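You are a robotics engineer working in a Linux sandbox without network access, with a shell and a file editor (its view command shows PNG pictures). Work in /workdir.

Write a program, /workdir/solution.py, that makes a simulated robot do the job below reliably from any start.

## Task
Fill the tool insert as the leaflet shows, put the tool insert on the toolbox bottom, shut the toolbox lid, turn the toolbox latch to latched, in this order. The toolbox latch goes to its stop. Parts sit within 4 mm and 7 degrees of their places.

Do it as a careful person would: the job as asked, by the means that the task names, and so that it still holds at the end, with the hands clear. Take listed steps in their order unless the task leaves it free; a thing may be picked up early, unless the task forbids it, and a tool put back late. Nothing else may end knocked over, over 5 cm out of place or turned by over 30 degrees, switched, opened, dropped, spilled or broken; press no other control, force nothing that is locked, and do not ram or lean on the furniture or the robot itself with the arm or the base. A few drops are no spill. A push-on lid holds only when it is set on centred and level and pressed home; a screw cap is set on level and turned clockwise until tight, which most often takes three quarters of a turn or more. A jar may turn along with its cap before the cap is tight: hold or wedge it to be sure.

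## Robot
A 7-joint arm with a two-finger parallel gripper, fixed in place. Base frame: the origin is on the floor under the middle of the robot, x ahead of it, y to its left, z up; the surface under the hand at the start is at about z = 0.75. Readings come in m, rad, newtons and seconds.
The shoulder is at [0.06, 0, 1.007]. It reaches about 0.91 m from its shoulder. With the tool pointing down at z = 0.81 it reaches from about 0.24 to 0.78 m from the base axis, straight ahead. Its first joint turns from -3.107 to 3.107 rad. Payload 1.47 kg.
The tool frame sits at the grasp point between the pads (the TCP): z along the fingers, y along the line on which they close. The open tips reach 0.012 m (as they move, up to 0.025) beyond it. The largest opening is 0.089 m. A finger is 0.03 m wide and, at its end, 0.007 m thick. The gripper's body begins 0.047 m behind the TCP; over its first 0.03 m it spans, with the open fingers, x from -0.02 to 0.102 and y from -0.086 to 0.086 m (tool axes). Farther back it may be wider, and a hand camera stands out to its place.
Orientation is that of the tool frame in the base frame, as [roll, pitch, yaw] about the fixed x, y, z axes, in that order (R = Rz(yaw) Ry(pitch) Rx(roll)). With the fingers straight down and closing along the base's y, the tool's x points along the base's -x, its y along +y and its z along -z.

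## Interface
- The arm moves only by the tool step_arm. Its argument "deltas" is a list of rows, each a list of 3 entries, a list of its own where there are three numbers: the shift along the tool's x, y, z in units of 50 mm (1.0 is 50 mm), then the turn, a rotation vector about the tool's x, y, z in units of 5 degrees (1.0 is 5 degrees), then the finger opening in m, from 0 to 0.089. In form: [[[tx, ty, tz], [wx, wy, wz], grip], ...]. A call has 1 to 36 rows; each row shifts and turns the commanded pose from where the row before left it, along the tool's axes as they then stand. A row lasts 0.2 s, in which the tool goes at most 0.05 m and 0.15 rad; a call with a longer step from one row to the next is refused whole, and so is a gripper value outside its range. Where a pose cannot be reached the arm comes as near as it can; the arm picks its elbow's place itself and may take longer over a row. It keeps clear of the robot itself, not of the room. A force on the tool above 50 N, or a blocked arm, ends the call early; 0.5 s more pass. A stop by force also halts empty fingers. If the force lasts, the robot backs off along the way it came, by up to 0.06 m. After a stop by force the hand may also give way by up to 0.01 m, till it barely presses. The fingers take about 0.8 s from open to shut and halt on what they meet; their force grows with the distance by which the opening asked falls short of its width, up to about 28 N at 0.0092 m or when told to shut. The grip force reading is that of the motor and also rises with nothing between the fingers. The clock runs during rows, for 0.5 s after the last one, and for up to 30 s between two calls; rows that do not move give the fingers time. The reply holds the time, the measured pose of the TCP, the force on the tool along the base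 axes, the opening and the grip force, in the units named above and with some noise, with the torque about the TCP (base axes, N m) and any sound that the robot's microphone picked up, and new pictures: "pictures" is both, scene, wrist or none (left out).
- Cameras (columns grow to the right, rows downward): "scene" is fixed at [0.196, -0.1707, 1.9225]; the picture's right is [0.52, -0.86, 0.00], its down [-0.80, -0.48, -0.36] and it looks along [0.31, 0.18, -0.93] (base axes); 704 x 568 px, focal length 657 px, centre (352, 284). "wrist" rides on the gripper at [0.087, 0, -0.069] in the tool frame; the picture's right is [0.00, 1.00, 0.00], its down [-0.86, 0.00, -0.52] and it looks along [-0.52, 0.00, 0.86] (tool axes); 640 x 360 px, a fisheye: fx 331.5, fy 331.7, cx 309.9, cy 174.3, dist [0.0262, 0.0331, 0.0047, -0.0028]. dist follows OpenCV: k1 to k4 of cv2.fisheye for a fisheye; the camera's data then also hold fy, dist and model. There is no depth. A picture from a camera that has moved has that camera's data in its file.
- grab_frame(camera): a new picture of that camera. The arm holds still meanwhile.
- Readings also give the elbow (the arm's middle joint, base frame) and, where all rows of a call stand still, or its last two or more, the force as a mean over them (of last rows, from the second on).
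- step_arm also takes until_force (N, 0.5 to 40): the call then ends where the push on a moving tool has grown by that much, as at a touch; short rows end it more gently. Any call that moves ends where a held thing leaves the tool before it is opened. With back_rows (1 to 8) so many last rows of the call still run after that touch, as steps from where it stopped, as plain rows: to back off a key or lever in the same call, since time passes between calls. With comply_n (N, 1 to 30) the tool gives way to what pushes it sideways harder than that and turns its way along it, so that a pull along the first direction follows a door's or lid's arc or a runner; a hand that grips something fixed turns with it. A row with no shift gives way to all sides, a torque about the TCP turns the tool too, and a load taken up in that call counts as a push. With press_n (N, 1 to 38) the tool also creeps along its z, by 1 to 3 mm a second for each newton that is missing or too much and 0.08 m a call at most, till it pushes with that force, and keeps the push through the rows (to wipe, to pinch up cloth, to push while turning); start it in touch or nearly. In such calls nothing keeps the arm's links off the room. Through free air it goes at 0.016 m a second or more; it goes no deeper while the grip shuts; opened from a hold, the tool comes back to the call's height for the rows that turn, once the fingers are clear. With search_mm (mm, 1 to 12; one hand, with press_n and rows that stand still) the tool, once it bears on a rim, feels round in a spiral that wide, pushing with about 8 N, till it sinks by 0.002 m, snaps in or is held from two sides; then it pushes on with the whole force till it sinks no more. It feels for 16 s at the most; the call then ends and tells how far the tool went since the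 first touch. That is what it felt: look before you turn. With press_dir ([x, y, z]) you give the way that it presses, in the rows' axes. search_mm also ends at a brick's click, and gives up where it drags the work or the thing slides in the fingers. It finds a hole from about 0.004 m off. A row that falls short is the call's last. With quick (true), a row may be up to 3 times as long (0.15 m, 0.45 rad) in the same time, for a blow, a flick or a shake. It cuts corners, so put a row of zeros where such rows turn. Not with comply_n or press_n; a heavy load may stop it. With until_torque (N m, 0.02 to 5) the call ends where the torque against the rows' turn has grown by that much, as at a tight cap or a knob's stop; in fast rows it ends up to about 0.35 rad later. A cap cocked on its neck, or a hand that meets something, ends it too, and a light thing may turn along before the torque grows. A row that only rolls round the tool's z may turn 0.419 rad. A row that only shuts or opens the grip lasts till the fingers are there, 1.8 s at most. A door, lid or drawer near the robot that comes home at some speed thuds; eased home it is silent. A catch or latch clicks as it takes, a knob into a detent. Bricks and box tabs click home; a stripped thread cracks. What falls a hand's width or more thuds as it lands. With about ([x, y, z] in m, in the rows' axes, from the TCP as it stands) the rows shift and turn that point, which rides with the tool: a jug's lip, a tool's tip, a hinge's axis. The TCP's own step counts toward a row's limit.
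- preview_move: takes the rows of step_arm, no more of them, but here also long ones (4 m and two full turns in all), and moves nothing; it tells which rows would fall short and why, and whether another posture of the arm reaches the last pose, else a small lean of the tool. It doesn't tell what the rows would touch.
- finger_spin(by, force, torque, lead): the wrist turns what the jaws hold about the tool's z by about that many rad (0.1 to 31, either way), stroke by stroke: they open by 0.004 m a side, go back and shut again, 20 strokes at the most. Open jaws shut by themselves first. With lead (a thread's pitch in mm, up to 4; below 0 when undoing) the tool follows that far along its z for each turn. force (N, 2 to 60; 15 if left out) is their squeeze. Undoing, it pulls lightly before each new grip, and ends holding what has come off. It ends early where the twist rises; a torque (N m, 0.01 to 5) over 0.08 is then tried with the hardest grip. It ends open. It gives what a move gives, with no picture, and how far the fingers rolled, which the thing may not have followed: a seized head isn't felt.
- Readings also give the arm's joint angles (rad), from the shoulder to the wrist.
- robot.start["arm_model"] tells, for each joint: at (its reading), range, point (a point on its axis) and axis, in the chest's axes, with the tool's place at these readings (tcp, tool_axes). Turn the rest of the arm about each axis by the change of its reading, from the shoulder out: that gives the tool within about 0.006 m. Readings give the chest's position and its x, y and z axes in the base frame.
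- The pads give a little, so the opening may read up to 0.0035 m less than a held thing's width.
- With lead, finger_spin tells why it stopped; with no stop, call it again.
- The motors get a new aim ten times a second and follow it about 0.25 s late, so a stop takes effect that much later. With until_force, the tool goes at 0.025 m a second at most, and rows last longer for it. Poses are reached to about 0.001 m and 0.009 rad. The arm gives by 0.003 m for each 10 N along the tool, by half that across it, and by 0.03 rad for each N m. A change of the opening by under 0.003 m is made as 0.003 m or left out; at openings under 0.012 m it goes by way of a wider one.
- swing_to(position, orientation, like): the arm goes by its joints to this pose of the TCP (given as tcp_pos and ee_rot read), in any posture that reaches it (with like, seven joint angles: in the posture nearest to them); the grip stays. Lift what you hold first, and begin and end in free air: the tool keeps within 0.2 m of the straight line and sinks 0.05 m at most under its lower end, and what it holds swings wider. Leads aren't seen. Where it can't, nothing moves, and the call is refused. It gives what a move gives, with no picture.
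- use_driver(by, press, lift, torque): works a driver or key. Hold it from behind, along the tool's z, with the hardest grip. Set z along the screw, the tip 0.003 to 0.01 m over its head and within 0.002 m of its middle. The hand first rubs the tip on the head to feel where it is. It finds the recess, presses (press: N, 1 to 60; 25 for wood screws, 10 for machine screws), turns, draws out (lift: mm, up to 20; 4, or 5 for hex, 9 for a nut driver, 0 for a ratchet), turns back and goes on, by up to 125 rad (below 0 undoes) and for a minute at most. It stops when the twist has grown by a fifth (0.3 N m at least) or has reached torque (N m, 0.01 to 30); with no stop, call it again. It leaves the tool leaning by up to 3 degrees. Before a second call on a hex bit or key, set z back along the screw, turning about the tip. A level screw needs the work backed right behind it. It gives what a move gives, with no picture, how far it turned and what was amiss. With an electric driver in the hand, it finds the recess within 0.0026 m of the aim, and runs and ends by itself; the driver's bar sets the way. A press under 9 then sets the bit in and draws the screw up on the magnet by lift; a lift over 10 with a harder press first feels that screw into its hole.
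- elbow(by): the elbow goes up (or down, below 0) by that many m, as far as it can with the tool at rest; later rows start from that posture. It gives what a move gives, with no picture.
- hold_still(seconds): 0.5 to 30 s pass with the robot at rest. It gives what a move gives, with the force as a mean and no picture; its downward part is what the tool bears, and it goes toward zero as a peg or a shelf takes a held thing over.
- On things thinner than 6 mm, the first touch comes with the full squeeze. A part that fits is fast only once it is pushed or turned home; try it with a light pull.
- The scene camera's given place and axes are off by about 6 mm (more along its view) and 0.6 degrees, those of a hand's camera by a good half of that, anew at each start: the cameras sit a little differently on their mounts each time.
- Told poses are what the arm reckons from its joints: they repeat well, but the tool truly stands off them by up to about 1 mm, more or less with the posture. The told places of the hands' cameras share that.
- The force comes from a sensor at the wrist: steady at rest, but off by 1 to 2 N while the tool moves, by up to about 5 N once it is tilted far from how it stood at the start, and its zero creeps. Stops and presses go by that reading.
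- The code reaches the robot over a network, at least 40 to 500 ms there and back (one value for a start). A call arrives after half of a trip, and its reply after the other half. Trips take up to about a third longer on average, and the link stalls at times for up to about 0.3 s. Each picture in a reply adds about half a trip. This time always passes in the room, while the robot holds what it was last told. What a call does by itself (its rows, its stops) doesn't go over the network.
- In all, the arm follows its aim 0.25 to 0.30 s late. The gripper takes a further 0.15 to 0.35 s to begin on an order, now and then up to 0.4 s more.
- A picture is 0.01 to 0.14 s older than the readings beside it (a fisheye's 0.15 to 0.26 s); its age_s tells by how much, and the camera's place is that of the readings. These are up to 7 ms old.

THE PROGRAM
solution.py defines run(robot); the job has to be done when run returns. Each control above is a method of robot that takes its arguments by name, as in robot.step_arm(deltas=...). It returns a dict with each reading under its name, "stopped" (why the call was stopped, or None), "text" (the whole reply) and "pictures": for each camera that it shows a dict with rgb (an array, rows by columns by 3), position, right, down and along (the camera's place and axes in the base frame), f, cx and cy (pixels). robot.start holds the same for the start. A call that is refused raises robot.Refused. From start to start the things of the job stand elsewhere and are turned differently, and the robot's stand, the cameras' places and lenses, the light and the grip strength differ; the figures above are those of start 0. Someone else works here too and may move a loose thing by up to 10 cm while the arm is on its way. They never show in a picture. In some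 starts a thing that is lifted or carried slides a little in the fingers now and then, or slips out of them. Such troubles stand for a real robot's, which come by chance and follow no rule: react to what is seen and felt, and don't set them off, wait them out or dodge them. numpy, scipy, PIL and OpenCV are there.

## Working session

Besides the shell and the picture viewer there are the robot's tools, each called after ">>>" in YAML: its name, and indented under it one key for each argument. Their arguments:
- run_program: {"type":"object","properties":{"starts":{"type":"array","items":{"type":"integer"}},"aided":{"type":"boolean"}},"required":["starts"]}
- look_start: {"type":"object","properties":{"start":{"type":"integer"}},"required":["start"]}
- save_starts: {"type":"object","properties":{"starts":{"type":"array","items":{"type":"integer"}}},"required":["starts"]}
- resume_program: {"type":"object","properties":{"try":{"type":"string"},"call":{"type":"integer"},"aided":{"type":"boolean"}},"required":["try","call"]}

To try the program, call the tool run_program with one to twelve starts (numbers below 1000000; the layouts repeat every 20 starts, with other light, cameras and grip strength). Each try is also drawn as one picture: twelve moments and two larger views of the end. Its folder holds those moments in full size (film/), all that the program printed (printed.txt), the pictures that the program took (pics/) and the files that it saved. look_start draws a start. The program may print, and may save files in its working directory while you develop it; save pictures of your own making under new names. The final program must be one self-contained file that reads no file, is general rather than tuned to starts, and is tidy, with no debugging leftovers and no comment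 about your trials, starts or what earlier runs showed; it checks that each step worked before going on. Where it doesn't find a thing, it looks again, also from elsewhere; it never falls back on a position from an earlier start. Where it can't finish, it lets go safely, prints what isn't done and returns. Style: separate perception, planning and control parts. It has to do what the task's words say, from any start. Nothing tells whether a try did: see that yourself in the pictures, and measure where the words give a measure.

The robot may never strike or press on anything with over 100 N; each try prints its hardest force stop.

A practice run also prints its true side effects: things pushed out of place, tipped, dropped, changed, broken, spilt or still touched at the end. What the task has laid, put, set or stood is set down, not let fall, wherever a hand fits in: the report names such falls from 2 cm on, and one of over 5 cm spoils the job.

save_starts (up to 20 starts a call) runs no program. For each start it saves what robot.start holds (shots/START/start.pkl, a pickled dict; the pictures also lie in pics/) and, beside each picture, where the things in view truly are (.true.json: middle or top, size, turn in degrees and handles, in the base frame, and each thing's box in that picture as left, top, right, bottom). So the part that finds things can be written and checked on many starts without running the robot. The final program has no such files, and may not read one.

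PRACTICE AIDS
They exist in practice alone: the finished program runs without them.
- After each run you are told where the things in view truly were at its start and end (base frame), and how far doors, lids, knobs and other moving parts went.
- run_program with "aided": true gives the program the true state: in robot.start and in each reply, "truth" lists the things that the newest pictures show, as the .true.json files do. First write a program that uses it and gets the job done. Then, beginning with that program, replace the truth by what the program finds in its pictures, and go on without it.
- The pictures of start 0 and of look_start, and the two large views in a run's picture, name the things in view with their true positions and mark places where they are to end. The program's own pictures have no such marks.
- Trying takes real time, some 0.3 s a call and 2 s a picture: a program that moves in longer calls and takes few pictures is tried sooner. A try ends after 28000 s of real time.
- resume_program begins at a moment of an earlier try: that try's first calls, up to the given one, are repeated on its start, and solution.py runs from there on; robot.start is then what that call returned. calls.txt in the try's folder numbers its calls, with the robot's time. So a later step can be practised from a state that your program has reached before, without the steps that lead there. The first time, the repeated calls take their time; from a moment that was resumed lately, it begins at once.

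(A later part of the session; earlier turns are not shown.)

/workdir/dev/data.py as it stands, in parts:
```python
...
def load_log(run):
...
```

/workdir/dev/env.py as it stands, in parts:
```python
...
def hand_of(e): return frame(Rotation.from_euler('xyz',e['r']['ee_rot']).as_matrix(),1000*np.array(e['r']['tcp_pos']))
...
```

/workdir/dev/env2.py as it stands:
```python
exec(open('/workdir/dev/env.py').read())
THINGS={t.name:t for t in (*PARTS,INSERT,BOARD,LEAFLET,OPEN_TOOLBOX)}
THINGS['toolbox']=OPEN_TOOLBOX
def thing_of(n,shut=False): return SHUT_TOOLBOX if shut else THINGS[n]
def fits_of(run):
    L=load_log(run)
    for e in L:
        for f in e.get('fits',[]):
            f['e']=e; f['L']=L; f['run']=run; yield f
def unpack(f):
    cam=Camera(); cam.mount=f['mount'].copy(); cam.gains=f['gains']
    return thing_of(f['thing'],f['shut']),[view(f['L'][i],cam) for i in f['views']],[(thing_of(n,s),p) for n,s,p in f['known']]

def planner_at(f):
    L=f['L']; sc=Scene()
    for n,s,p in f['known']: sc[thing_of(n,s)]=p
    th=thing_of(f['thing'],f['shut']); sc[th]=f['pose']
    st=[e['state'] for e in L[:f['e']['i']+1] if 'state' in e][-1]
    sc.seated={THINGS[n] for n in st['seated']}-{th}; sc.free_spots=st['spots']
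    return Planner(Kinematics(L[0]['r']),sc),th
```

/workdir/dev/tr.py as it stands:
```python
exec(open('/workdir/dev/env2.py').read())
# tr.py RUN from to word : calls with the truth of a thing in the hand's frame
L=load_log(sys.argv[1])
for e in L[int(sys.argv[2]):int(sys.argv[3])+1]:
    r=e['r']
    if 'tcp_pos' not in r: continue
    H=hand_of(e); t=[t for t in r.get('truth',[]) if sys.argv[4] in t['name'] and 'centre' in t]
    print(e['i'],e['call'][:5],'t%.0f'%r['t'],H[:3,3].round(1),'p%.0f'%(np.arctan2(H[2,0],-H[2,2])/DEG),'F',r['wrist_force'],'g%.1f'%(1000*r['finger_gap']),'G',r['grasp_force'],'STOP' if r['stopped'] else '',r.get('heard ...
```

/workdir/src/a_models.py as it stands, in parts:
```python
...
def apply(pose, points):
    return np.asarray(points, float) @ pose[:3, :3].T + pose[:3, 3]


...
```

View /workdir/v/a.png

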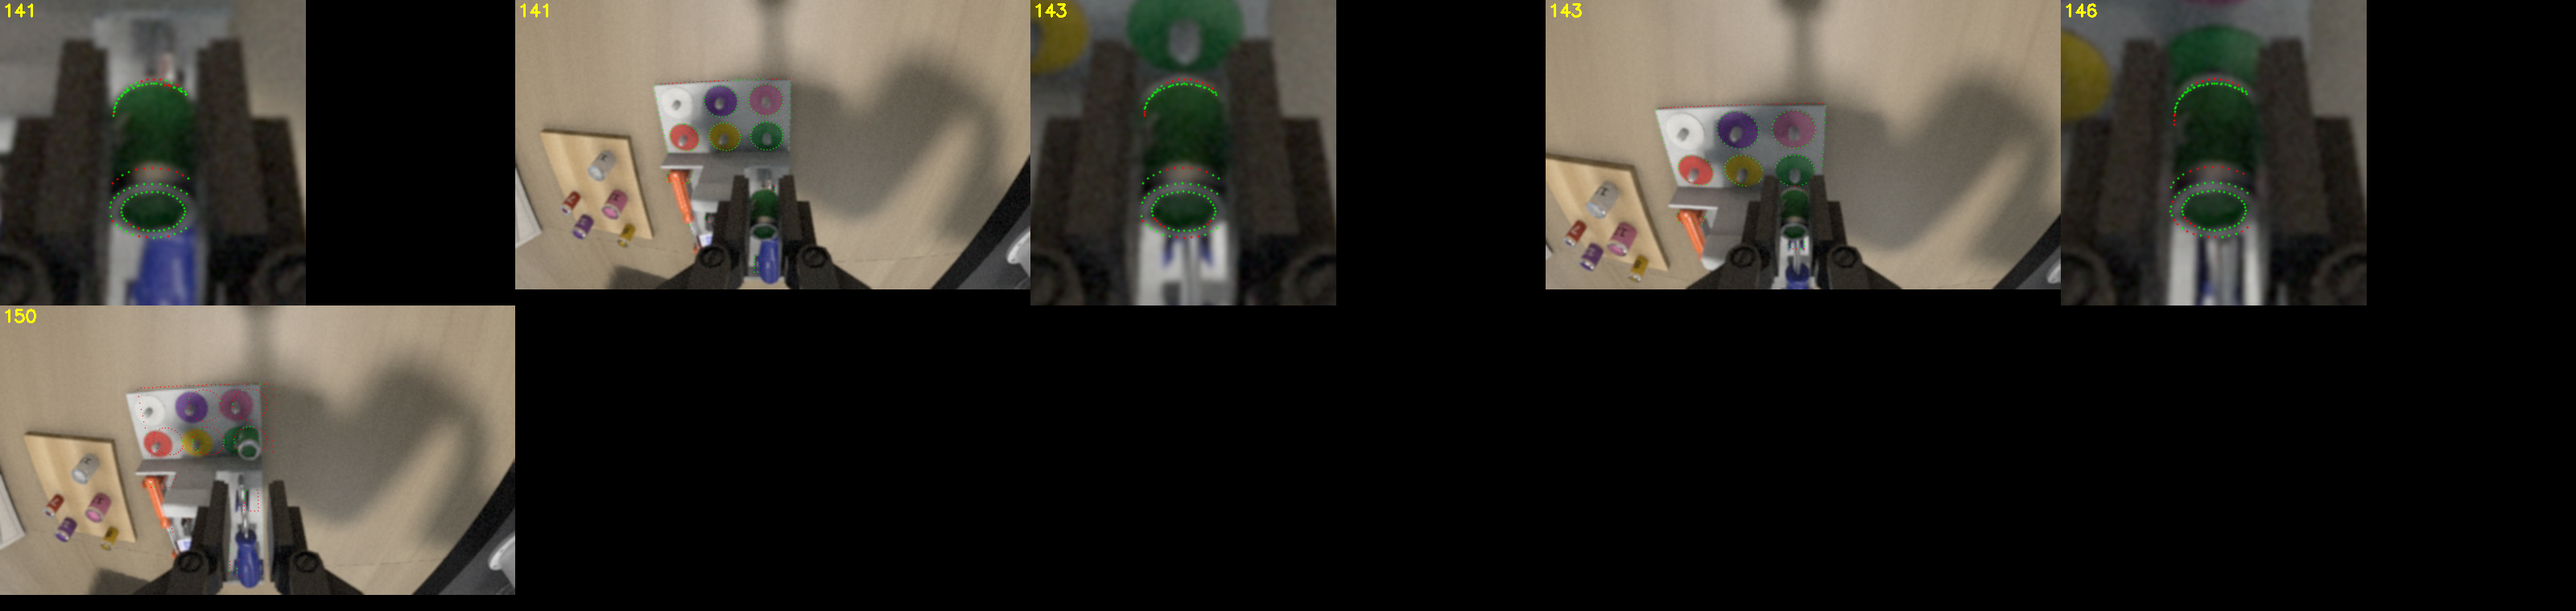

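```bash
cd /workdir; cat > dev/w12.py <<'E'
exec(open('/workdir/dev/env2.py').read())
import glob
n=0
for r in sorted(glob.glob('/workdir/runs/02[0-9]_*')):
    try: L=load_log(r[14:])
    except Exception as e: continue
    for i,e in enumerate(L):
        if e.get('call','').startswith('step') and 'since the first touch' in str(e['r'].get('text','')):
            tr=lambda k,w:[t for t in L[k]['r'].get('truth',[]) if t['name']==w]
            a,b=tr(i-1,'tool insert'),tr(i,'tool insert')
            tx=[l for l in e['r']['text'].split('\n') if 'first touch' in l][0][37:]
            nm=[x['tag'] for x in L[:i] if str(x.get('tag','')).startswith('take ')][-1]
            col=nm.split()[1]
            s=[t for t in L[i-1]['r']['truth'] if t['name'].startswith(col)]; s2=[t for t in L[i+1]['r']['truth'] if t['name'].startswith(col)]
            H=hand_of(L[i-1])
            fs=[f for x in L[i-6:i] for f in x.get('fits',[]) if f['who']=='track_in_hand']
            est=apply(inv(hand_of(L[i-1])),fs[-1]['pose'][:3,3]) if fs else None
            print(r[14:],i,col,tx,'insert moved',a and b and (1000*(np.array(b[0]['centre'])-a[0]['centre'])).round(0),'true',s and apply(inv(H),1000*np.array(s[0]['centre'])).round(1),s and s[0]['tilt'],'est',est, e['r']['stopped'][:40] if e['r']['stopped'] else '')
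E
python dev/w12.py; ls runs | wc -l
```

```text
020_start71 297 white [-0.0032, 0.0013, -0.0092] insert moved [-1.  0.  0.] true [ 5.4  0.  27. ] 0 est [ 7.46 -0.93 24.23] stopped in row 5: it sank and bears agai
020_start72 217 pink [-0.0011, -0.0002, -0.0094] insert moved [0. 1. 0.] true [-0.8  0.4 22.8] 1 est [-0.24 -0.42 21.16] stopped in row 5: it sank and bears agai
020_start78 260 white [-0.004, -0.0051, -0.0019] insert moved [ 7. -1.  0.] true [-1.9  0.8 22.7] 2 est [-0.62  1.01 20.64] 
022_start75 162 yellow [-0.0003, 0.0002, -0.0101] insert moved [0. 0. 0.] true [-9.2  0.3 21.6] 2 est [-10.64  -0.62  22.29] stopped in row 5: it sank and bears agai
023_start80 141 green [-0.0031, -0.0006, -0.0009] insert moved [1. 0. 0.] true [-8.1  0.5 21. ] 1 est [-10.05   1.13  22.22] 
023_start80 198 red [-0.0026, -0.0004, -0.0093] insert moved [-1. -1.  0.] true [-9.6  0.8 22.8] 1 est [-10.7    1.11  23.69] stopped in row 5: it sank and bears agai
024_start87 280 white [-0.0022, 0.004, -0.0091] insert moved [0. 2. 0.] true [ 1.9  0.6 26.7] 1 est [ 5.2   0.2  21.17] stopped in row 5: it sank and bears agai
024_start87 297 white [-0.0013, -0.0038, -0.0088] insert moved [0. 6. 0.] true [ 2.2  0.1 26.2] 3 est [ 5.2   0.45 20.96] stopped in row 5: it sank and bears agai
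024_start87 314 white [0.0003, -0.0046, -0.0099] insert moved [-1.  5.  0.] true [ 3.5 -0.3 25.8] 1 est [ 5.46 -0.09 21.65] stopped in row 5: it sank and bears agai
024_start88 210 pink [-0.003, -0.0008, -0.0005] insert moved [-3. -3.  0.] true [ 0.9 -0.2 21.4] 1 est [ 0.17  1.05 19.87] 
024_start91 145 green [-0.0028, 0.0012, -0.0095] insert moved [-1. -1.  0.] true [-8.5 -0.5 20.3] 1 est [-10.41   0.59  21.62] stopped in row 5: it sank and bears agai
117Traceback (most recent call last):
  File "/workdir/dev/w12.py", line 17, in <module>
    est=apply(inv(hand_of(L[i-1])),fs[-1]['pose'][:3,3]) if fs else None
                                   ~~~~~~~~~~~~~~^^^^^^
TypeError: 'NoneType' object is not subscriptable
```

```bash
cd /workdir; python dev/tr.py 028_start178 200 208 pink; python dev/see.py 028_start178 206 260 locate pink
```

```text
200 step_ t543 [690.3 -27.6 792.5] p0 F [0.5, 0.2, -0.1] g26.4 G 0.1   (array([691., -29., 771.]), array([ 1.6, -0.2, 21.5]), 0)
201 step_ t545 [690.5 -27.5 793.6] p0 F [0.5, 0.1, 0.4] g17.6 G 27.9   (array([690., -29., 771.]), array([ 1.2,  1. , 22.6]), 0)
202 step_ t546 [690.5 -27.6 793.6] p0 F [0.6, 0.1, 0.3] g17.6 G 28.1   (array([690., -29., 771.]), array([ 1.1,  1. , 22.6]), 0)
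203 step_ t550 [690.6 -27.2 862.8] p0 F [0.8, 0.1, 0.0] g17.6 G 27.7   (array([691., -29., 841.]), array([ 1.8,  0.3, 21.8]), 0)
204 swing t552 [ 589.8 -145.7  859.7] p-0 F [0.5, 0.0, -0.1] g0.0 G 22.5 STOP  (array([ 585., -123.,  762.]), array([-16.7, -15.6,  97.8]), 88)
205 step_ t554 [ 589.9 -145.6  859.5] p-1 F [0.6, 0.2, -0.1] g7.9 G 0.0   (array([ 585., -123.,  762.]), array([-16.6, -15.6,  97.6]), 88)
206 step_ t555 [ 590.  -145.6  865.4] p-1 F [0.4, -0.2, -0.2] g7.9 G 0.0   (array([ 585., -123.,  762.]), array([-16.6, -15.5, 103.5]), 88)
207 swing t558 [ 585.8 -150.8  839. ] p5 F [0.3, -0.2, 0.1] g7.9 G 0.0   (array([ 585., -123.,  762.]), array([ 15.7, -16.8,  78.6]), 88)
208 step_ t559 [ 585.9 -150.8  839. ] p5 F [0.3, -0.1, 0.1] g7.9 G 0.0   (array([ 585., -123.,  762.]), array([ 15.6, -17. ,  78.6]), 88)
210 locate False est [ 3.1 -2.3 76.9] rise 90 true [-24.5   2.7  74.9] tilt 88 yaw 169.0 gap 7.9
216 locate True est [-13.7   0.8 102.8] rise 1 true [-15.3   0.2 107.4] tilt 88 yaw 169.0 gap 7.9
230 locate True est [-16.7   1.5 102.3] rise 1 true [-18.5   0.7 107.4] tilt 87 yaw 169.0 gap 31.9
245 locate True est [-19.    2.4 102.8] rise 1 true [-21.6   1.2 108.1] tilt 87 yaw 170.0 gap 35.2
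260 locate True est [-15.4   0.1 103.6] rise -0 true [-12.7   0.3 106.8] tilt 87 yaw 170.0 gap 7.9
```

View /workdir/v/a.png

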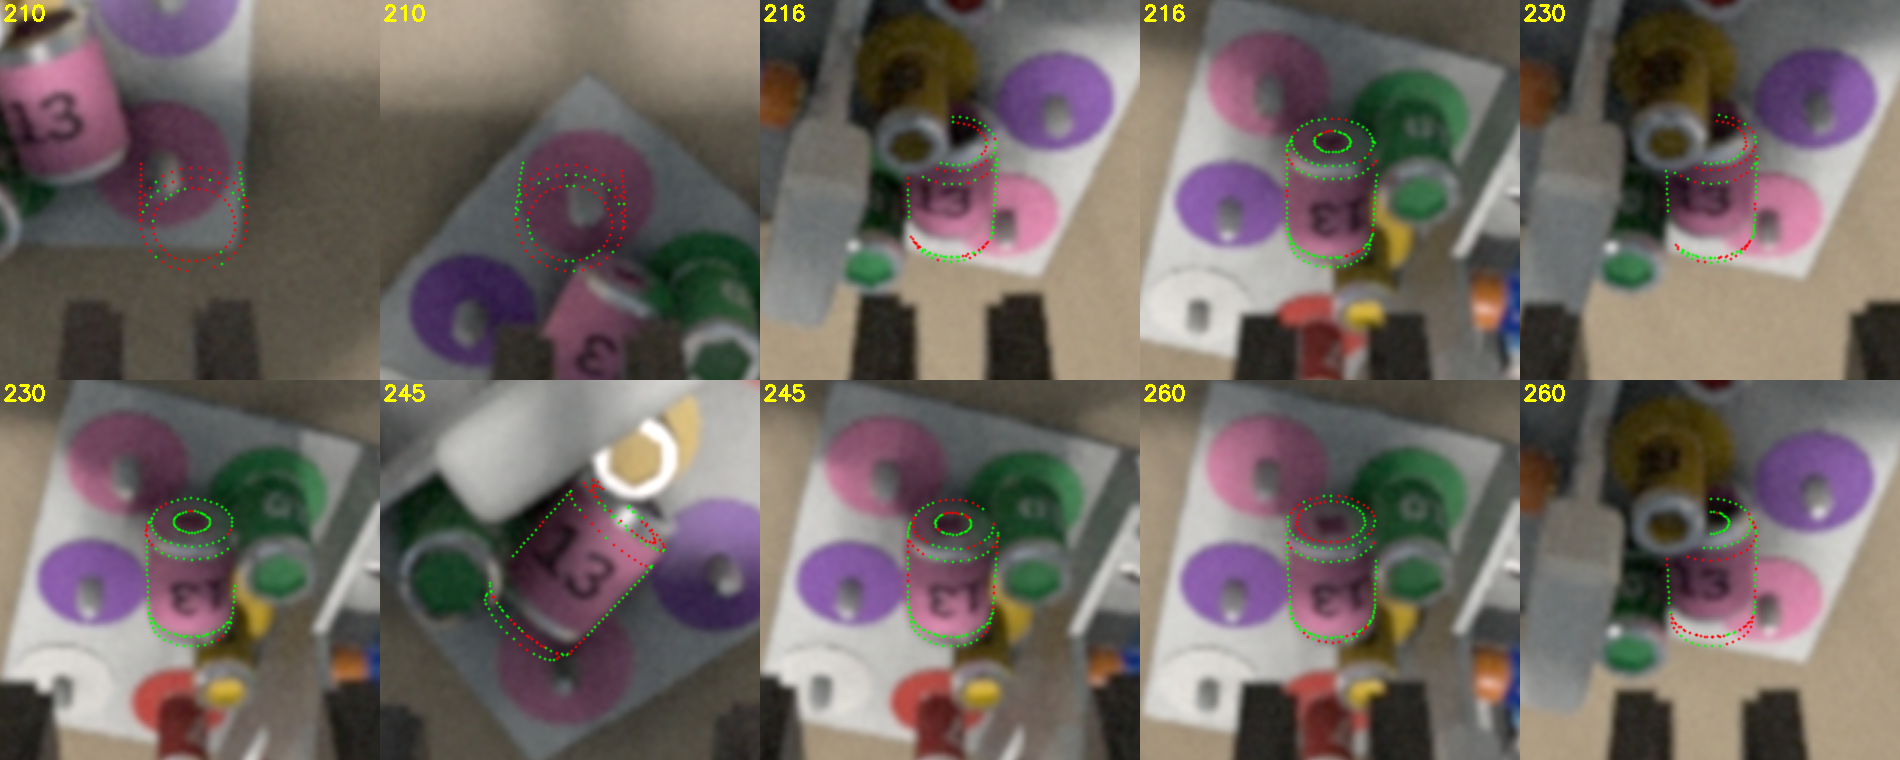

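```bash
cd /workdir; sed -n 75,470p src/c_planning.py
```

```text
    def follow(self, joints, poses):
        """The postures that straight moves through these poses lead to, or None."""
        path = []
        for pose in poses:
            for _ in range(30):
                miss, jacobian = self._miss(joints, pose)
                if norm(miss) < 0.3:
                    break
                step = jacobian.T @ np.linalg.solve(jacobian @ jacobian.T + 25 * np.eye(6), miss)
                joints = joints + step * min(1.0, 0.1 / np.abs(step).max())
            if norm(miss) > 0.3 or self.margin(joints) < 0.05:
                return None
            path.append(joints)
        return path


def spheres_at(points, radius):
    return np.c_[points, np.broadcast_to(radius, len(points))]


def moved(pose, spheres):
    return spheres_at(apply(pose, spheres[:, :3]), spheres[:, 3])


def box_surface(bounds, spacing, faces=(0, 1, 2)):
    """Points on those of the box's faces that are square to these axes."""
    points = lattice(*(np.linspace(a, b, int(np.ceil((b - a) / spacing)) + 1) for a, b in bounds.T))
    return points[((points == bounds[0]) | (points == bounds[1]))[:, faces].any(axis=1)]


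def box_top(bounds, spacing):
    return box_surface(box(*bounds.T[:2], bounds[[1, 1], 2]), spacing)


@functools.cache
def spheres_of(thing):
    """Spheres that stand for the thing in its own frame; the large things are padded."""
    if thing.is_socket:
        ring = np.roll(circle(12), 1, axis=1) * (thing.width / 2 - 1)
        return spheres_at(np.vstack([ring + (x, 0, 0) for x in (-11.5, 0, 11.5)]), 1.0)
    if thing in SCREWDRIVERS:
        along = np.arange(thing.profile[0, 0] + 3, thing.profile[-1, 0], 4.0)
        return spheres_at(lattice(along, [0], [0]), thing.radius(along) + 0.3)
    if thing is INSERT:
        pegs = [(*socket.seat[:2, 3], PEG_HEIGHT - 2.5, 2.5) for socket in SOCKETS]
        points = np.vstack([box_top(b, 4.0) for b in INSERT_BOXES] + [box_top(PLATE, 6.0)])
        return np.vstack([spheres_at(points, 0.0), pegs])
    if thing is BOARD:
        return spheres_at(box_top(BOARD_SLAB + [[-1.5, -1.5, 0], [1.5, 1.5, 0]], 5.0), 0.0)
    if thing is LEAFLET:
        return spheres_at(apply(LEAFLET_LEAN, box_top(LEAFLET_CARD, 20.0)), 10.0)
    is_open = thing is OPEN_TOOLBOX
    points = [box_surface(BOX_BODY, 20.0, (0, 1)), apply(lid_pose(LID_OPEN * is_open), box_surface(LID_BODY, 20.0)),
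              box_surface(OPEN_TRAY if is_open else LATCH_SWEEP, 20.0)]
    return spheres_at(np.vstack(points), 10.0)


def box_distance(points, boxes):
    """Signed distances from each box to each point."""
    boxes = np.asarray(boxes)[:, None]
    beyond = np.maximum(boxes[:, :, 0] - points, points - boxes[:, :, 1])
    return norm(np.maximum(beyond, 0), axis=-1) + np.minimum(beyond.max(axis=-1), 0)


def hand_clearance(hand, gap, obstacles, within=45.0):
    """The least distance of the hand from the obstacles, up to `within`."""
    boxes = np.array(hand_boxes(gap))
    local = moved(inv(hand), obstacles)
    pad = within + local[:, 3:]
    near = (local[:, :3] > boxes.min(axis=(0, 1)) - pad) & (local[:, :3] < boxes.max(axis=(0, 1)) + pad)
    local = local[near.all(axis=1)]
    return (box_distance(local[:, :3], boxes) - local[:, 3]).min(initial=within)


def sphere_clearance(spheres, obstacles):
    distances = cdist(spheres[:, :3], obstacles[:, :3]) - spheres[:, 3:] - obstacles[:, 3]
    return min(distances.min(initial=np.inf), (spheres[:, 2] - spheres[:, 3]).min() - TABLE)


def lowest_point(hand, gap):
    return apply(hand, corners(hand_boxes(gap)))[:, 2].min()


class Scene(dict):
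    """The pose at which each thing was last seen."""

    def __init__(self):
        super().__init__()
        self.seated = set()         # the parts that ride in the insert
        self.free_spots = []

    def group(self, thing):
        return [thing, *self.seated] if thing is INSERT else [thing]

    def place(self, thing, pose):
        """Set the thing's pose, and move along what rides in it."""
        for rider in self.group(thing)[1:]:
            self[rider] = pose @ inv(self[thing]) @ self[rider]
        self[thing] = pose

    def on_insert(self, part):
        return part in self and beyond(INSERT, self[part][:3, 3], self.known()) < 0

    def known(self, *without):
        return [(thing, pose) for thing, pose in self.items() if thing not in without]

    def spheres(self, things):
        return np.vstack([np.zeros((0, 4))] + [moved(self[thing], spheres_of(thing)) for thing in things])

    def obstacles(self, without=None):
        return self.spheres([thing for thing in self if thing not in self.group(without)])


# ---- Ways to hold things and places to put them

HOVER = 70.0
OPEN_TO_TAKE = 9.0
OPEN_TO_LEAVE = 4.0
STRAIGHT_DOWN = np.array([(0, 0, HOVER), (0, 0, 25), (0, 0, 0)])
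UNDER_THE_HANDLE = np.array([(-6, 0, HOVER), (-6, 0, 25), (-6, 0, 17), (0, 0, 13), (0, 0, 0)])
PAST_THE_TRAY = np.array([(-3, 0, 150), (-3, 0, 100), (-3, 0, 62), (0, 0, 46), (0, 0, 0)])


@dataclass
class Errand:
    """A thing's way from where it is to one of several places."""
    thing: Thing
    holds: list             # (cost, the thing's pose in the hand)
    places: list            # (cost, the thing's pose on the carrier)
    carrier: Thing = None   # None for the table
    way_in: np.ndarray = None       # offsets from the place, along the carrier's axes, from the hover down
    by_the_ends: bool = False       # whether the fingers close along the thing instead of across it

    @property
    def width(self):
        return SOCKET_LENGTH if self.by_the_ends else self.thing.width


def hold(pose, point, hand, gap, depth):
    """How a thing at this pose lies in a hand, turned so, whose lowest corner is `depth` under the point."""
    hand = shift(*point) @ hand @ shift(z=-finger_tip(gap))
    return inv(shift(z=point[2] - depth - lowest_point(hand, gap)) @ hand) @ pose


def bite(part, held):
    """Over how many millimetres the pads reach past the axis where the part is thickest."""
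    along = np.arange(*part.profile[[0, -1], 0])
    thick = along[part.radius(along) > part.profile[:, 1].max() - 0.4]
    x, _, z = apply(held, lattice(thick, [0], [0])).T
    return np.count_nonzero((np.abs(x) < 14) & (z < finger_tip(part.width) - 1.5))


def level_holds(part, pitches, slides, shallow=(3.5, 2.5)):
    """Holds across a part that lies along the x axis."""
    pose, holds = frame(part.rests[-1][:3, :3]), []
    height = apply(part.rests[-1], (part.grip_at, 0, 0))[2] - TABLE
    depths = {min(8.0, height - spare) for spare in (1.5, 3.0)} | set(shallow)
    for heading, pitch, slide, depth in itertools.product((0, np.pi), pitches, slides, depths):
        held = hold(pose, apply(pose, (part.grip_at + slide, 0, 0)), hand_pose(heading, pitch * DEG), part.width, depth)
        cost = abs(pitch / 10) ** 1.5 + (slide / 8) ** 2 + 2 * (max(depths) - depth) ** 0.5 + 0.5 * (heading == 0)
        if bite(part, held) >= 3:
            holds.append((cost + 8 / bite(part, held), held))
    return holds


def upright_holds(socket):
    pose = axis_pose((0, 0, 0), 0.0, np.pi / 2)
    return [((pitch / 10) ** 2 + (slide / 6) ** 2 + ((15 - depth) / 3.5) ** 2,
             hold(pose, (slide, 0, 12.5), hand_pose(0.0, pitch * DEG), socket.width, depth))
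            for pitch, slide, depth in itertools.product((0, -10, 10, 20), (0, -6, 6, 10), (15.0, 11.0, 7.0))]


def end_holds(socket):
    """Holds on the two ends of a socket that lies along the x axis."""
    radius = socket.width / 2
    return [(2 * slide ** 2 + 2 * (radius - 2 - depth) ** 0.5,
             hold(np.eye(4), (0, slide * (18 - radius), 0), hand_pose(heading), SOCKET_LENGTH, depth))
            for heading, slide, depth in itertools.product((np.pi / 2, -np.pi / 2), (0, -0.5, 0.5, -1, 1),
                                                           (radius - 2, 2.0))]


def tilting_holds(socket, hex_up):
    """Holds that leave the hand clear of the table with the socket lying, and standing hex end up or down."""
    pose = turn(z=0.0 if hex_up else np.pi)
    return [(cost, hold(pose, (slide, 0, 0), hand_pose(np.pi, pitch * DEG), socket.width, socket.width / 2 - 1.5))
            for cost, slide, pitch in ((0.0, -2.0, 63), (1.0, -0.7, 55))]


def handle_holds():
    """Holds on the insert's handle; a deep one leaves it room to slide."""
    return [(abs(pitch) / 10 + (21 - depth) / 3,
             hold(np.eye(4), HANDLE.mean(axis=0), hand_pose(heading, pitch * DEG), INSERT.width, depth))
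            for heading, pitch, depth in itertools.product((np.pi / 2, -np.pi / 2), (0, -10, 10, 20), (21, 17, 12))]


def pinched(held):
    """The pose that a part takes once the flat pads have drawn its axis into their middle plane."""
    axis = unit(held[:3, 0] * (1, 0, 1))
    side = np.array([0.0, -np.copysign(1.0, axis[0]), 0.0])
    return frame(np.c_[axis, side, np.cross(axis, side)], held[:3, 3] * (1, 0, 1))


def stances(thing, pose, rolls=(0,)):
    """The pose, turned about the thing's axis in the ways that leave it the same, with their costs."""
    if thing.is_socket and stands(pose):
        return [(0.0, pose @ turn(x=spin)) for spin in np.arange(0, 360, 15) * DEG]
    return [(3 * (roll / 10) ** 2, pose @ turn(x=roll * DEG)) for roll in rolls]


def seat_errand(part):
    holds = upright_holds(part) if part.is_socket else level_holds(part, (0, -10, 10, -20, 20, 30), (0, -8, 8))
    return Errand(part, holds, stances(part, part.seat), INSERT, UNDER_THE_HANDLE if part is TESTER else STRAIGHT_DOWN)


def stow_errand():
    places = [(0.0, shift(2, 0, BOX_FLOOR + PLATE_TOP) @ turn(z=side * np.pi / 2)) for side in (1, -1)]
    return Errand(INSERT, handle_holds(), places, OPEN_TOOLBOX, PAST_THE_TRAY)


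# ---- The hand's paths at the lid and the latch, in the toolbox's frame

OPEN_AT_TOOLBOX = 48.0


def on_lid_tab(angle):
    """The hand as it pinches the lid's tab; it pitches so as to stay clear of the lid and the table."""
    pitch = np.interp(angle, (0, 65 * DEG, LID_OPEN), (80 * DEG, 100 * DEG, 45 * DEG))
    return shift(*apply(lid_pose(angle), (-150.8, 0, 4.5))) @ hand_pose(0.0, pitch) @ shift(12.5, 0, -21.5)


def lid_arc():
    """The lid's way from open to shut; it is eased home."""
    return [on_lid_tab(angle * DEG) for angle in np.r_[np.arange(120, 5, -2.5), np.arange(5, -0.1, -0.5)]]


def drawn_back(hand):
    return hand @ shift(z=-40)


def latch_lift():
    """The pinch that swings the hanging latch out."""
    pinch = shift(*apply(turn(y=8 * DEG), (0, 0, -24))) @ hand_pose(0.0, 70 * DEG) @ shift(-4, 0, -18)
    return [shift(*LATCH_PIVOT) @ turn(y=angle * DEG) @ pinch for angle in range(0, 61, 3)]


def latch_push():
    """The path on which the shut fingers push the latch up from below."""
    return [shift(*LATCH_PIVOT) @ shift(x, 0, z) @ hand_pose(0.0, 70 * DEG) @ shift(-15.5, 0, -25)
            for x, z in ((-55, -29), (-12, -29), (-13, -22), (-14, -15), (-17, -5), (-18, 4), (-55, -6))]


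def latch_twist():
    """The pinch that twists the latch over its catch to its stop, without pushing the box."""
    pinch = shift(z=12) @ hand_pose(0.0, 4 * DEG) @ shift(-15.5, 0, -24.5)
    return [shift(*LATCH_PIVOT) @ turn(y=-angle * DEG) @ pinch for angle in range(47, -8, -2)]


class Planner:
    def __init__(self, kinematics, scene):
        self.kinematics = kinematics
        self.scene = scene
        self.times_chosen = collections.Counter()

    def arm_clearance(self, joints, obstacles):
        tool, points, _ = self.kinematics.forward(joints)
        wrist = apply(tool, lattice([0], [0], (-170, -210, -247)))
        return sphere_clearance(spheres_at(np.vstack([wrist, np.linspace(points[5], points[3], 9)]), 48.0), obstacles)

    def clearance(self, joints, gap, obstacles, load=None):
        """Least distance of the arm, the hand and what it holds from all else."""
        hand = self.kinematics.forward(joints)[0]
        least = min(hand_clearance(hand, gap, obstacles), lowest_point(hand, gap) - TABLE,
                    self.arm_clearance(joints, obstacles))
        return least if load is None else min(least, sphere_clearance(moved(hand, load), obstacles))

    def posture(self, poses, obstacles, swivel=0.0):
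        """Joints for the first pose from which straight moves lead through the others, or None."""
        joints = self.kinematics.solve(poses[0], swivel)
        path = None if joints is None else self.kinematics.follow(joints, poses)
        return joints if path is not None and all(self.arm_clearance(q, obstacles) > 5 for q in path) else None

    def easy_postures(self, poses, obstacles):
        """Postures for the first pose from which straight moves lead through the others, the easiest first."""
        rated = []
        for swivel in (0.0, 0.3, -0.3, 0.6, -0.6, 0.9, -0.9):
            joints = self.posture(poses, obstacles, swivel)
            if joints is not None:
                path = self.kinematics.follow(joints, poses)
                margin = min(0.45, *map(self.kinematics.margin, path))
                rated.append((0.02 * np.abs(np.diff(path, axis=0)).sum() + 0.05 * abs(swivel) - margin, joints))
        return [joints for _, joints in sorted(rated, key=lambda option: option[0])]

    def route(self, start, goal, gap, held=None):
        """Postures to go through from start to goal, as low as is safe."""
        obstacles, load = self.scene.obstacles(without=held), None
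        ends = [self.kinematics.forward(q)[0] for q in (start, goal)]
        if held is not None:
            load = moved(inv(ends[0]), self.scene.spheres(self.scene.group(held)))
            load = load[::len(load) // 250 + 1]
        at_ends = [self.clearance(q, gap, obstacles, load) for q in (start, goal)]

        def raised(joints, level):
            hand = self.kinematics.forward(joints)[0]
            inward = unit((self.kinematics.shoulder - hand[:3, 3]) * (1, 1, 0))
            for retreat in (0, 25, 50, 100) if level > hand[2, 3] + 5 else ():
                above = shift(*(retreat * inward + (level - hand[2, 3]) * UP)) @ hand
                found, miss = self.kinematics.nearest(above, joints, joints[2])
                if miss < 1 and self.kinematics.margin(found) > 0.1:
                    return found
            return joints

        def spare_room(postures):
            """Clearance beyond what is asked: 25 mm, less close to the two ends."""
            least = np.inf
            for a, b in zip(postures, postures[1:]):
                for joints in np.linspace(a, b, int(np.abs((b - a) * (8, 8, 5, 5, 3, 3, 2)).max() * 4) + 3)[1:]:
                    hand = self.kinematics.forward(joints)[0]
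                    asked = min(25.0, *(room - 3 + 0.15 * norm((hand - end)[:2, 3])
                                        for room, end in zip(at_ends, ends)))
                    least = min(least, self.clearance(joints, gap, obstacles, load) - asked)
                    if least < -20:
                        return least
            return least

        options = []
        for level in (0, 840, 870, 910, 960, 1020, 1080, 1150):
            postures = [start, raised(start, level), raised(goal, level), goal]
            postures = [start] + [b for a, b in zip(postures, postures[1:]) if a is not b]
            options.append((spare_room(postures), level, postures[1:]))
            if options[-1][0] >= 0:
                break
        return max(options, key=lambda option: option[:2])[2]

    def level_carry(self, start, postures, held):
        """The hand's poses on a route, set so that the thing held in this way stays level."""
        poses = []
        for a, b in zip([start, *postures], postures):
            for joints in np.linspace(a, b, int(np.abs(b - a).max() / 0.15) + 2)[1:]:
                poses.append(level_frame(self.kinematics.forward(joints)[0] @ held) @ inv(held))
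        return poses

    def viewpoint(self, target, distance, heading, pitches, gap, held=None, shunned=()):
        """A hand pose and posture from which the camera can safely look at the target, or None.

        It keeps near to the distance, the heading and the first pitches, and looks along none of the shunned ways.
        """
        obstacles, options = self.scene.obstacles(without=held), []
        for side, (rank, pitch), stretch in itertools.product(range(-160, 181, 20), enumerate(pitches), (1, 1.25, 1.5)):
            hand = hand_pose(heading + side * DEG, pitch * DEG)
            hand[:3, 3] = target - apply(hand, CAMERA_AT + stretch * distance * CAMERA_LOOKS)
            nearest = min((norm(way - hand[:3, :3] @ CAMERA_LOOKS) for way in shunned), default=1.0)
            if self.kinematics.may_reach(hand) and lowest_point(hand, gap) > TABLE + 35:
                options.append((abs(side) / 30 + 0.3 * rank + 8 * (stretch - 1) + 30 * max(0.0, 0.5 - nearest), hand))
        for _, hand in sorted(options, key=lambda option: option[0]):
            joints = self.posture([hand], obstacles) if hand_clearance(hand, gap, obstacles) > 20 else None
            if joints is not None:
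                return hand, joints
        return None

    def close_looks(self, thing):
        """The (target, distance, heading, pitches) of two views that together tell the thing's pose well."""
        pose = self.scene[thing]
        target, heading = pose[:3, 3], heading_of(pose)
        if thing is OPEN_TOOLBOX:
            return [(apply(pose, (45, 0, 115)), 290, heading, pitches) for pitches in ((31, 20, 45), (65, 55, 45))]
        if thing is SHUT_TOOLBOX:
            return [(apply(pose, (-40, 0, 100)), 280, heading, pitches) for pitches in ((45, 55, 31), (75, 65, 55))]
        if thing.is_socket and not stands(pose):
            return [(target, 160, heading + side, (-10, 0, 10)) for side in (0, np.pi)]
        if thing.is_socket or thing is BOARD:
            distance, pitches = (170, (5, 13, 57, 66)) if thing.is_socket else (210, (-5, 5, 15, 57))
            return [(target, distance, self.kinematics.bearing(target) + side * DEG, pitches) for side in (70, -70)]
        return [(target, 230 if thing is INSERT else 190, heading + side * DEG, (5, 15, 31, 57)) for side in (90, -90)]

    def looks_at_pegs(self):
        pose = self.scene[INSERT]
        return [(apply(pose, (84, 0, 15)), 200, heading_of(pose) + side * DEG, (0, 8, 15)) for side in (-45, 45)]

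    def carrier_pose(self, errand):
        return self.scene[errand.carrier] if errand.carrier else np.eye(4)

    def way_down(self, errand, hand):
        """The hand's poses from the hover down to this one, with the errand's thing in it."""
        return [shift(*self.carrier_pose(errand)[:3, :3] @ offset) @ hand for offset in errand.way_in]

    def way_to_place(self, errand, place, held):
        return self.way_down(errand, self.carrier_pose(errand) @ place @ inv(held))

    def way_to_grasp(self, errand, grasp):
        """The empty hand's poses from the hover down to this grasp, which is given in the thing's frame."""
        return [shift(z=height) @ self.scene[errand.thing] @ grasp for height in (errand.way_in[0, 2], 25, 0)]

    @staticmethod
    def _crowding(way, gap, obstacles, give=0.0):
        """The cost of coming down this way, by how little room it leaves."""
        room = np.inf if lowest_point(way[-1], gap) + give > TABLE + 0.4 else -np.inf
```

```bash
cd /workdir; sed -i 's/est=apply(inv(hand_of(L\[i-1\])),fs\[-1\]\[.pose.\]\[:3,3\]) if fs else None/est=apply(inv(hand_of(L[i-1])),fs[-1]["pose"][:3,3]) if fs and fs[-1]["pose"] is not None else None/' dev/w12.py; sed -i "s/02\[0-9\]_/02[4-9]_/" dev/w12.py; python dev/w12.py | tail -n +6 | cut -c1-150
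```

```text
026_start122 185 yellow [-0.0005, -0.0001, -0.0063] insert moved [0. 0. 0.] true [ 5.6  0.5 23.2] 1 est None stopped in row 5: it sank and bears agai
026_start133 201 red [-0.0033, -0.0014, -0.0001] insert moved [ 0. -3.  0.] true [-9.2  0.2 22.5] 2 est [-9.68  0.71 23.42] 
026_start87 280 white [0.0002, 0.004, -0.0085] insert moved [1. 1. 0.] true [ 3.4  0.6 26.4] 3 est [ 6.51  0.4  20.94] stopped in row 5: it sank and b
026_start88 281 white [-0.0045, 0.0044, -0.0096] insert moved [-2.  4.  0.] true [ 5.8  0.3 21.4] 1 est [ 5.36 -0.68 22.89] stopped in row 5: it sank 
027_start142 313 white [-0.0033, 0.0015, -0.0009] insert moved [-3.  1.  0.] true [ 4.7 -1.2 22.7] 2 est [ 5.24 -0.91 21.33] 
028_start166 176 yellow [-0.0028, -0.0011, 0.0] insert moved [-1. -2.  0.] true [-10.8  -0.6  21.2] 1 est [-10.31   0.56  19.75] 
028_start169 147 green [0.0001, -0.0042, -0.0082] insert moved [7. 3. 0.] true [-8.   0.1 21.3] 0 est [-9.64  0.83 22.37] stopped in row 5: it sank an
028_start174 259 purple [-0.0016, 0.0051, -0.0095] insert moved [0. 4. 0.] true [ 5.4  0.3 21.8] 1 est [ 6.2   0.49 19.73] stopped in row 5: it sank a
```

```bash
cd /workdir; sed -n 466,590p src/c_planning.py
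```

```text
    @staticmethod
    def _crowding(way, gap, obstacles, give=0.0):
        """The cost of coming down this way, by how little room it leaves."""
        room = np.inf if lowest_point(way[-1], gap) + give > TABLE + 0.4 else -np.inf
        for hand in way[::-1]:
            if room + give >= 0.3:
                room = min(room, hand_clearance(hand, gap, obstacles, within=3.5))
        return np.inf if room + give < 0.3 else 0.8 * (3.5 - room) ** 2

    def _cheapest(self, options, gap, obstacles, limit, give=0.0):
        """Of the (cost, choice, way), the (cost with crowding, choice) that is least and in reach, or None."""
        rated = [(cost + self._crowding(way, gap, obstacles, give), cost, choice, way) for cost, choice, way in options
                 if cost < limit and self.kinematics.may_reach(way[-1])]
        best = None
        for at_least, cost, choice, way in sorted(rated, key=lambda option: option[0]):
            if at_least < limit:
                steps = np.concatenate([np.linspace(a, b, 8) for a, b in zip(way, way[1:])])
                cost += self._crowding(steps, gap, obstacles, give)
                if cost < limit and self.posture(way, obstacles) is not None:
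                    best, limit = (cost, choice), cost - 0.05
        return best

    def place_for(self, errand, held, give=0.0, limit=np.inf):
        """The (cost, place) that suits a thing held so, or None. The fingers may nudge things by `give`."""
        options = [(cost, place, self.way_to_place(errand, place, held)) for cost, place in errand.places]
        return self._cheapest(options, errand.width + OPEN_TO_LEAVE, self.scene.obstacles(errand.thing), limit, give)

    def grasp_for(self, errand, give=0.0):
        """The best grasp, in the thing's frame, from which the errand can be done, or None.

        A hold gets dearer each time it is chosen, so that one that doesn't work isn't repeated for ever.
        """
        thing, best, least = errand.thing, None, np.inf
        pose, obstacles = self.scene[thing], self.scene.obstacles(thing)
        turns = stances(thing, pose, (0,) if thing is INSERT else (0, -5, 5, -10, 10, -15, 15))
        for cost, held in sorted(errand.holds, key=lambda option: option[0]):
            cost += 0.5 * self.times_chosen[held.tobytes()] ** 2
            grasps = [(extra, inv(pose) @ stance @ inv(held)) for extra, stance in turns]
            options = [(extra, grasp, self.way_to_grasp(errand, grasp)) for extra, grasp in grasps]
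            take = self._cheapest(options, errand.width + OPEN_TO_TAKE, obstacles, least - cost, give)
            put = take and self.place_for(errand, held, limit=least - cost - take[0])
            if put:
                best, chosen, least = take[1], held, cost + take[0] + put[0]
        if best is not None:
            self.times_chosen[chosen.tobytes()] += 1
        return best

    def first_doable(self, errands):
        """The first of the errands that has a grasp, and that grasp; failing that, one with a hair less room."""
        for give, batch in zip((0.0, 1.2), itertools.tee(errands)):
            for errand in batch:
                grasp = self.grasp_for(errand, give)
                if grasp is not None:
                    return errand, grasp
        return None, None

    def table_errand(self, part, holds, rests, by_the_ends=False):
        """To a free spot of the table, in one of these rests; a lying part lies square to the arm."""
        others = self.scene.obstacles(part)
        spots = [spot for spot in self.scene.free_spots if cdist([spot], others[:, :3]).min() > 95]
        spots.sort(key=lambda spot: norm(spot - self.scene[part][:3, 3]))
        places = []
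        for spot, rest in itertools.product(spots[:3], rests):
            for side in (90,) if stands(rest) else (90, -90):
                places += stances(part, shift(*spot[:2]) @ turn(z=self.kinematics.bearing(spot) + side * DEG) @ rest)
        return Errand(part, holds, places, None, STRAIGHT_DOWN, by_the_ends)

    def errands_aside(self, thing):
        """The ways to bring a thing, as it stands or lies, to where there is more room."""
        pose = self.scene[thing]
        if thing is INSERT:
            others = self.scene.obstacles(INSERT)
            places = [shift(*45 * way) @ pose for way in circle(8)]
            rooms = [cdist(apply(place, box_top(PLATE, 10.0)), others[:, :3]).min() for place in places]
            places = [(100 / room, place) for room, place in zip(rooms, places) if room > 20]
            yield Errand(INSERT, handle_holds(), places, None, STRAIGHT_DOWN)
        elif stands(pose):
            flip = turn(z=np.pi * (rise_of(pose) < 0))
            holds = [(cost, held @ flip) for cost, held in upright_holds(thing)]
            yield self.table_errand(thing, holds, [thing.rests[0] @ flip])
        else:
            holds = level_holds(thing, (0, -15, 15, -30, 30), (0, -6, 6, -12, 12, -18, 18), shallow=(3.5, 2.0))
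            yield self.table_errand(thing, holds, thing.rests[-1:])
            if thing.is_socket:
                yield self.table_errand(thing, end_holds(thing), thing.rests[-1:], by_the_ends=True)

    def blockers(self, part):
        """The loose things that keep the fingers off the part, first those of the grasp that needs fewest moved."""
        scene = self.scene
        loose = [other for other in PARTS if other in scene and other is not part]
        if not scene.on_insert(part):
            loose = [other for other in loose if other not in scene.seated] + [INSERT]
        spheres = {thing: scene.spheres(scene.group(thing)) for thing in loose}
        fixed = scene.spheres(set(scene).difference([part], *map(scene.group, loose)))
        options = []
        for errand in self.errands_aside(part):
            gap = errand.width + OPEN_TO_TAKE
            for (_, held), (_, stance) in itertools.product(errand.holds, stances(part, scene[part])[::2]):
                way = [shift(z=height) @ stance @ inv(held) for height in (HOVER, 25, 12, 0)]
                if self._crowding(way, gap, fixed) < np.inf and self.posture(way, fixed) is not None:
                    options.append([thing for thing in loose if self._crowding(way, gap, spheres[thing]) == np.inf])
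        return dict.fromkeys(thing for option in sorted(options, key=len) for thing in option)

    def errands_for(self, part):
        """What may be done next to bring the part to its seat, in order of preference.

        A socket has to be stood hex end up first. Failing that, room is made: on the insert, then round the part.
        """
        pose = self.scene[part]
        if not part.is_socket or rise_of(pose) > np.pi / 4:
            yield seat_errand(part)
        elif stands(pose):
            yield self.table_errand(part, tilting_holds(part, hex_up=False), part.rests[1:])
        else:
            yield self.table_errand(part, tilting_holds(part, hex_up=True), part.rests[:1])
        strays = [other for other in PARTS if other not in (part, *self.scene.seated) and self.scene.on_insert(other)]
        for thing in [part, *strays] if self.scene.on_insert(part) else [*strays, part]:
            yield from self.errands_aside(thing)
        for thing in self.blockers(part):
            yield from self.errands_aside(thing)
```

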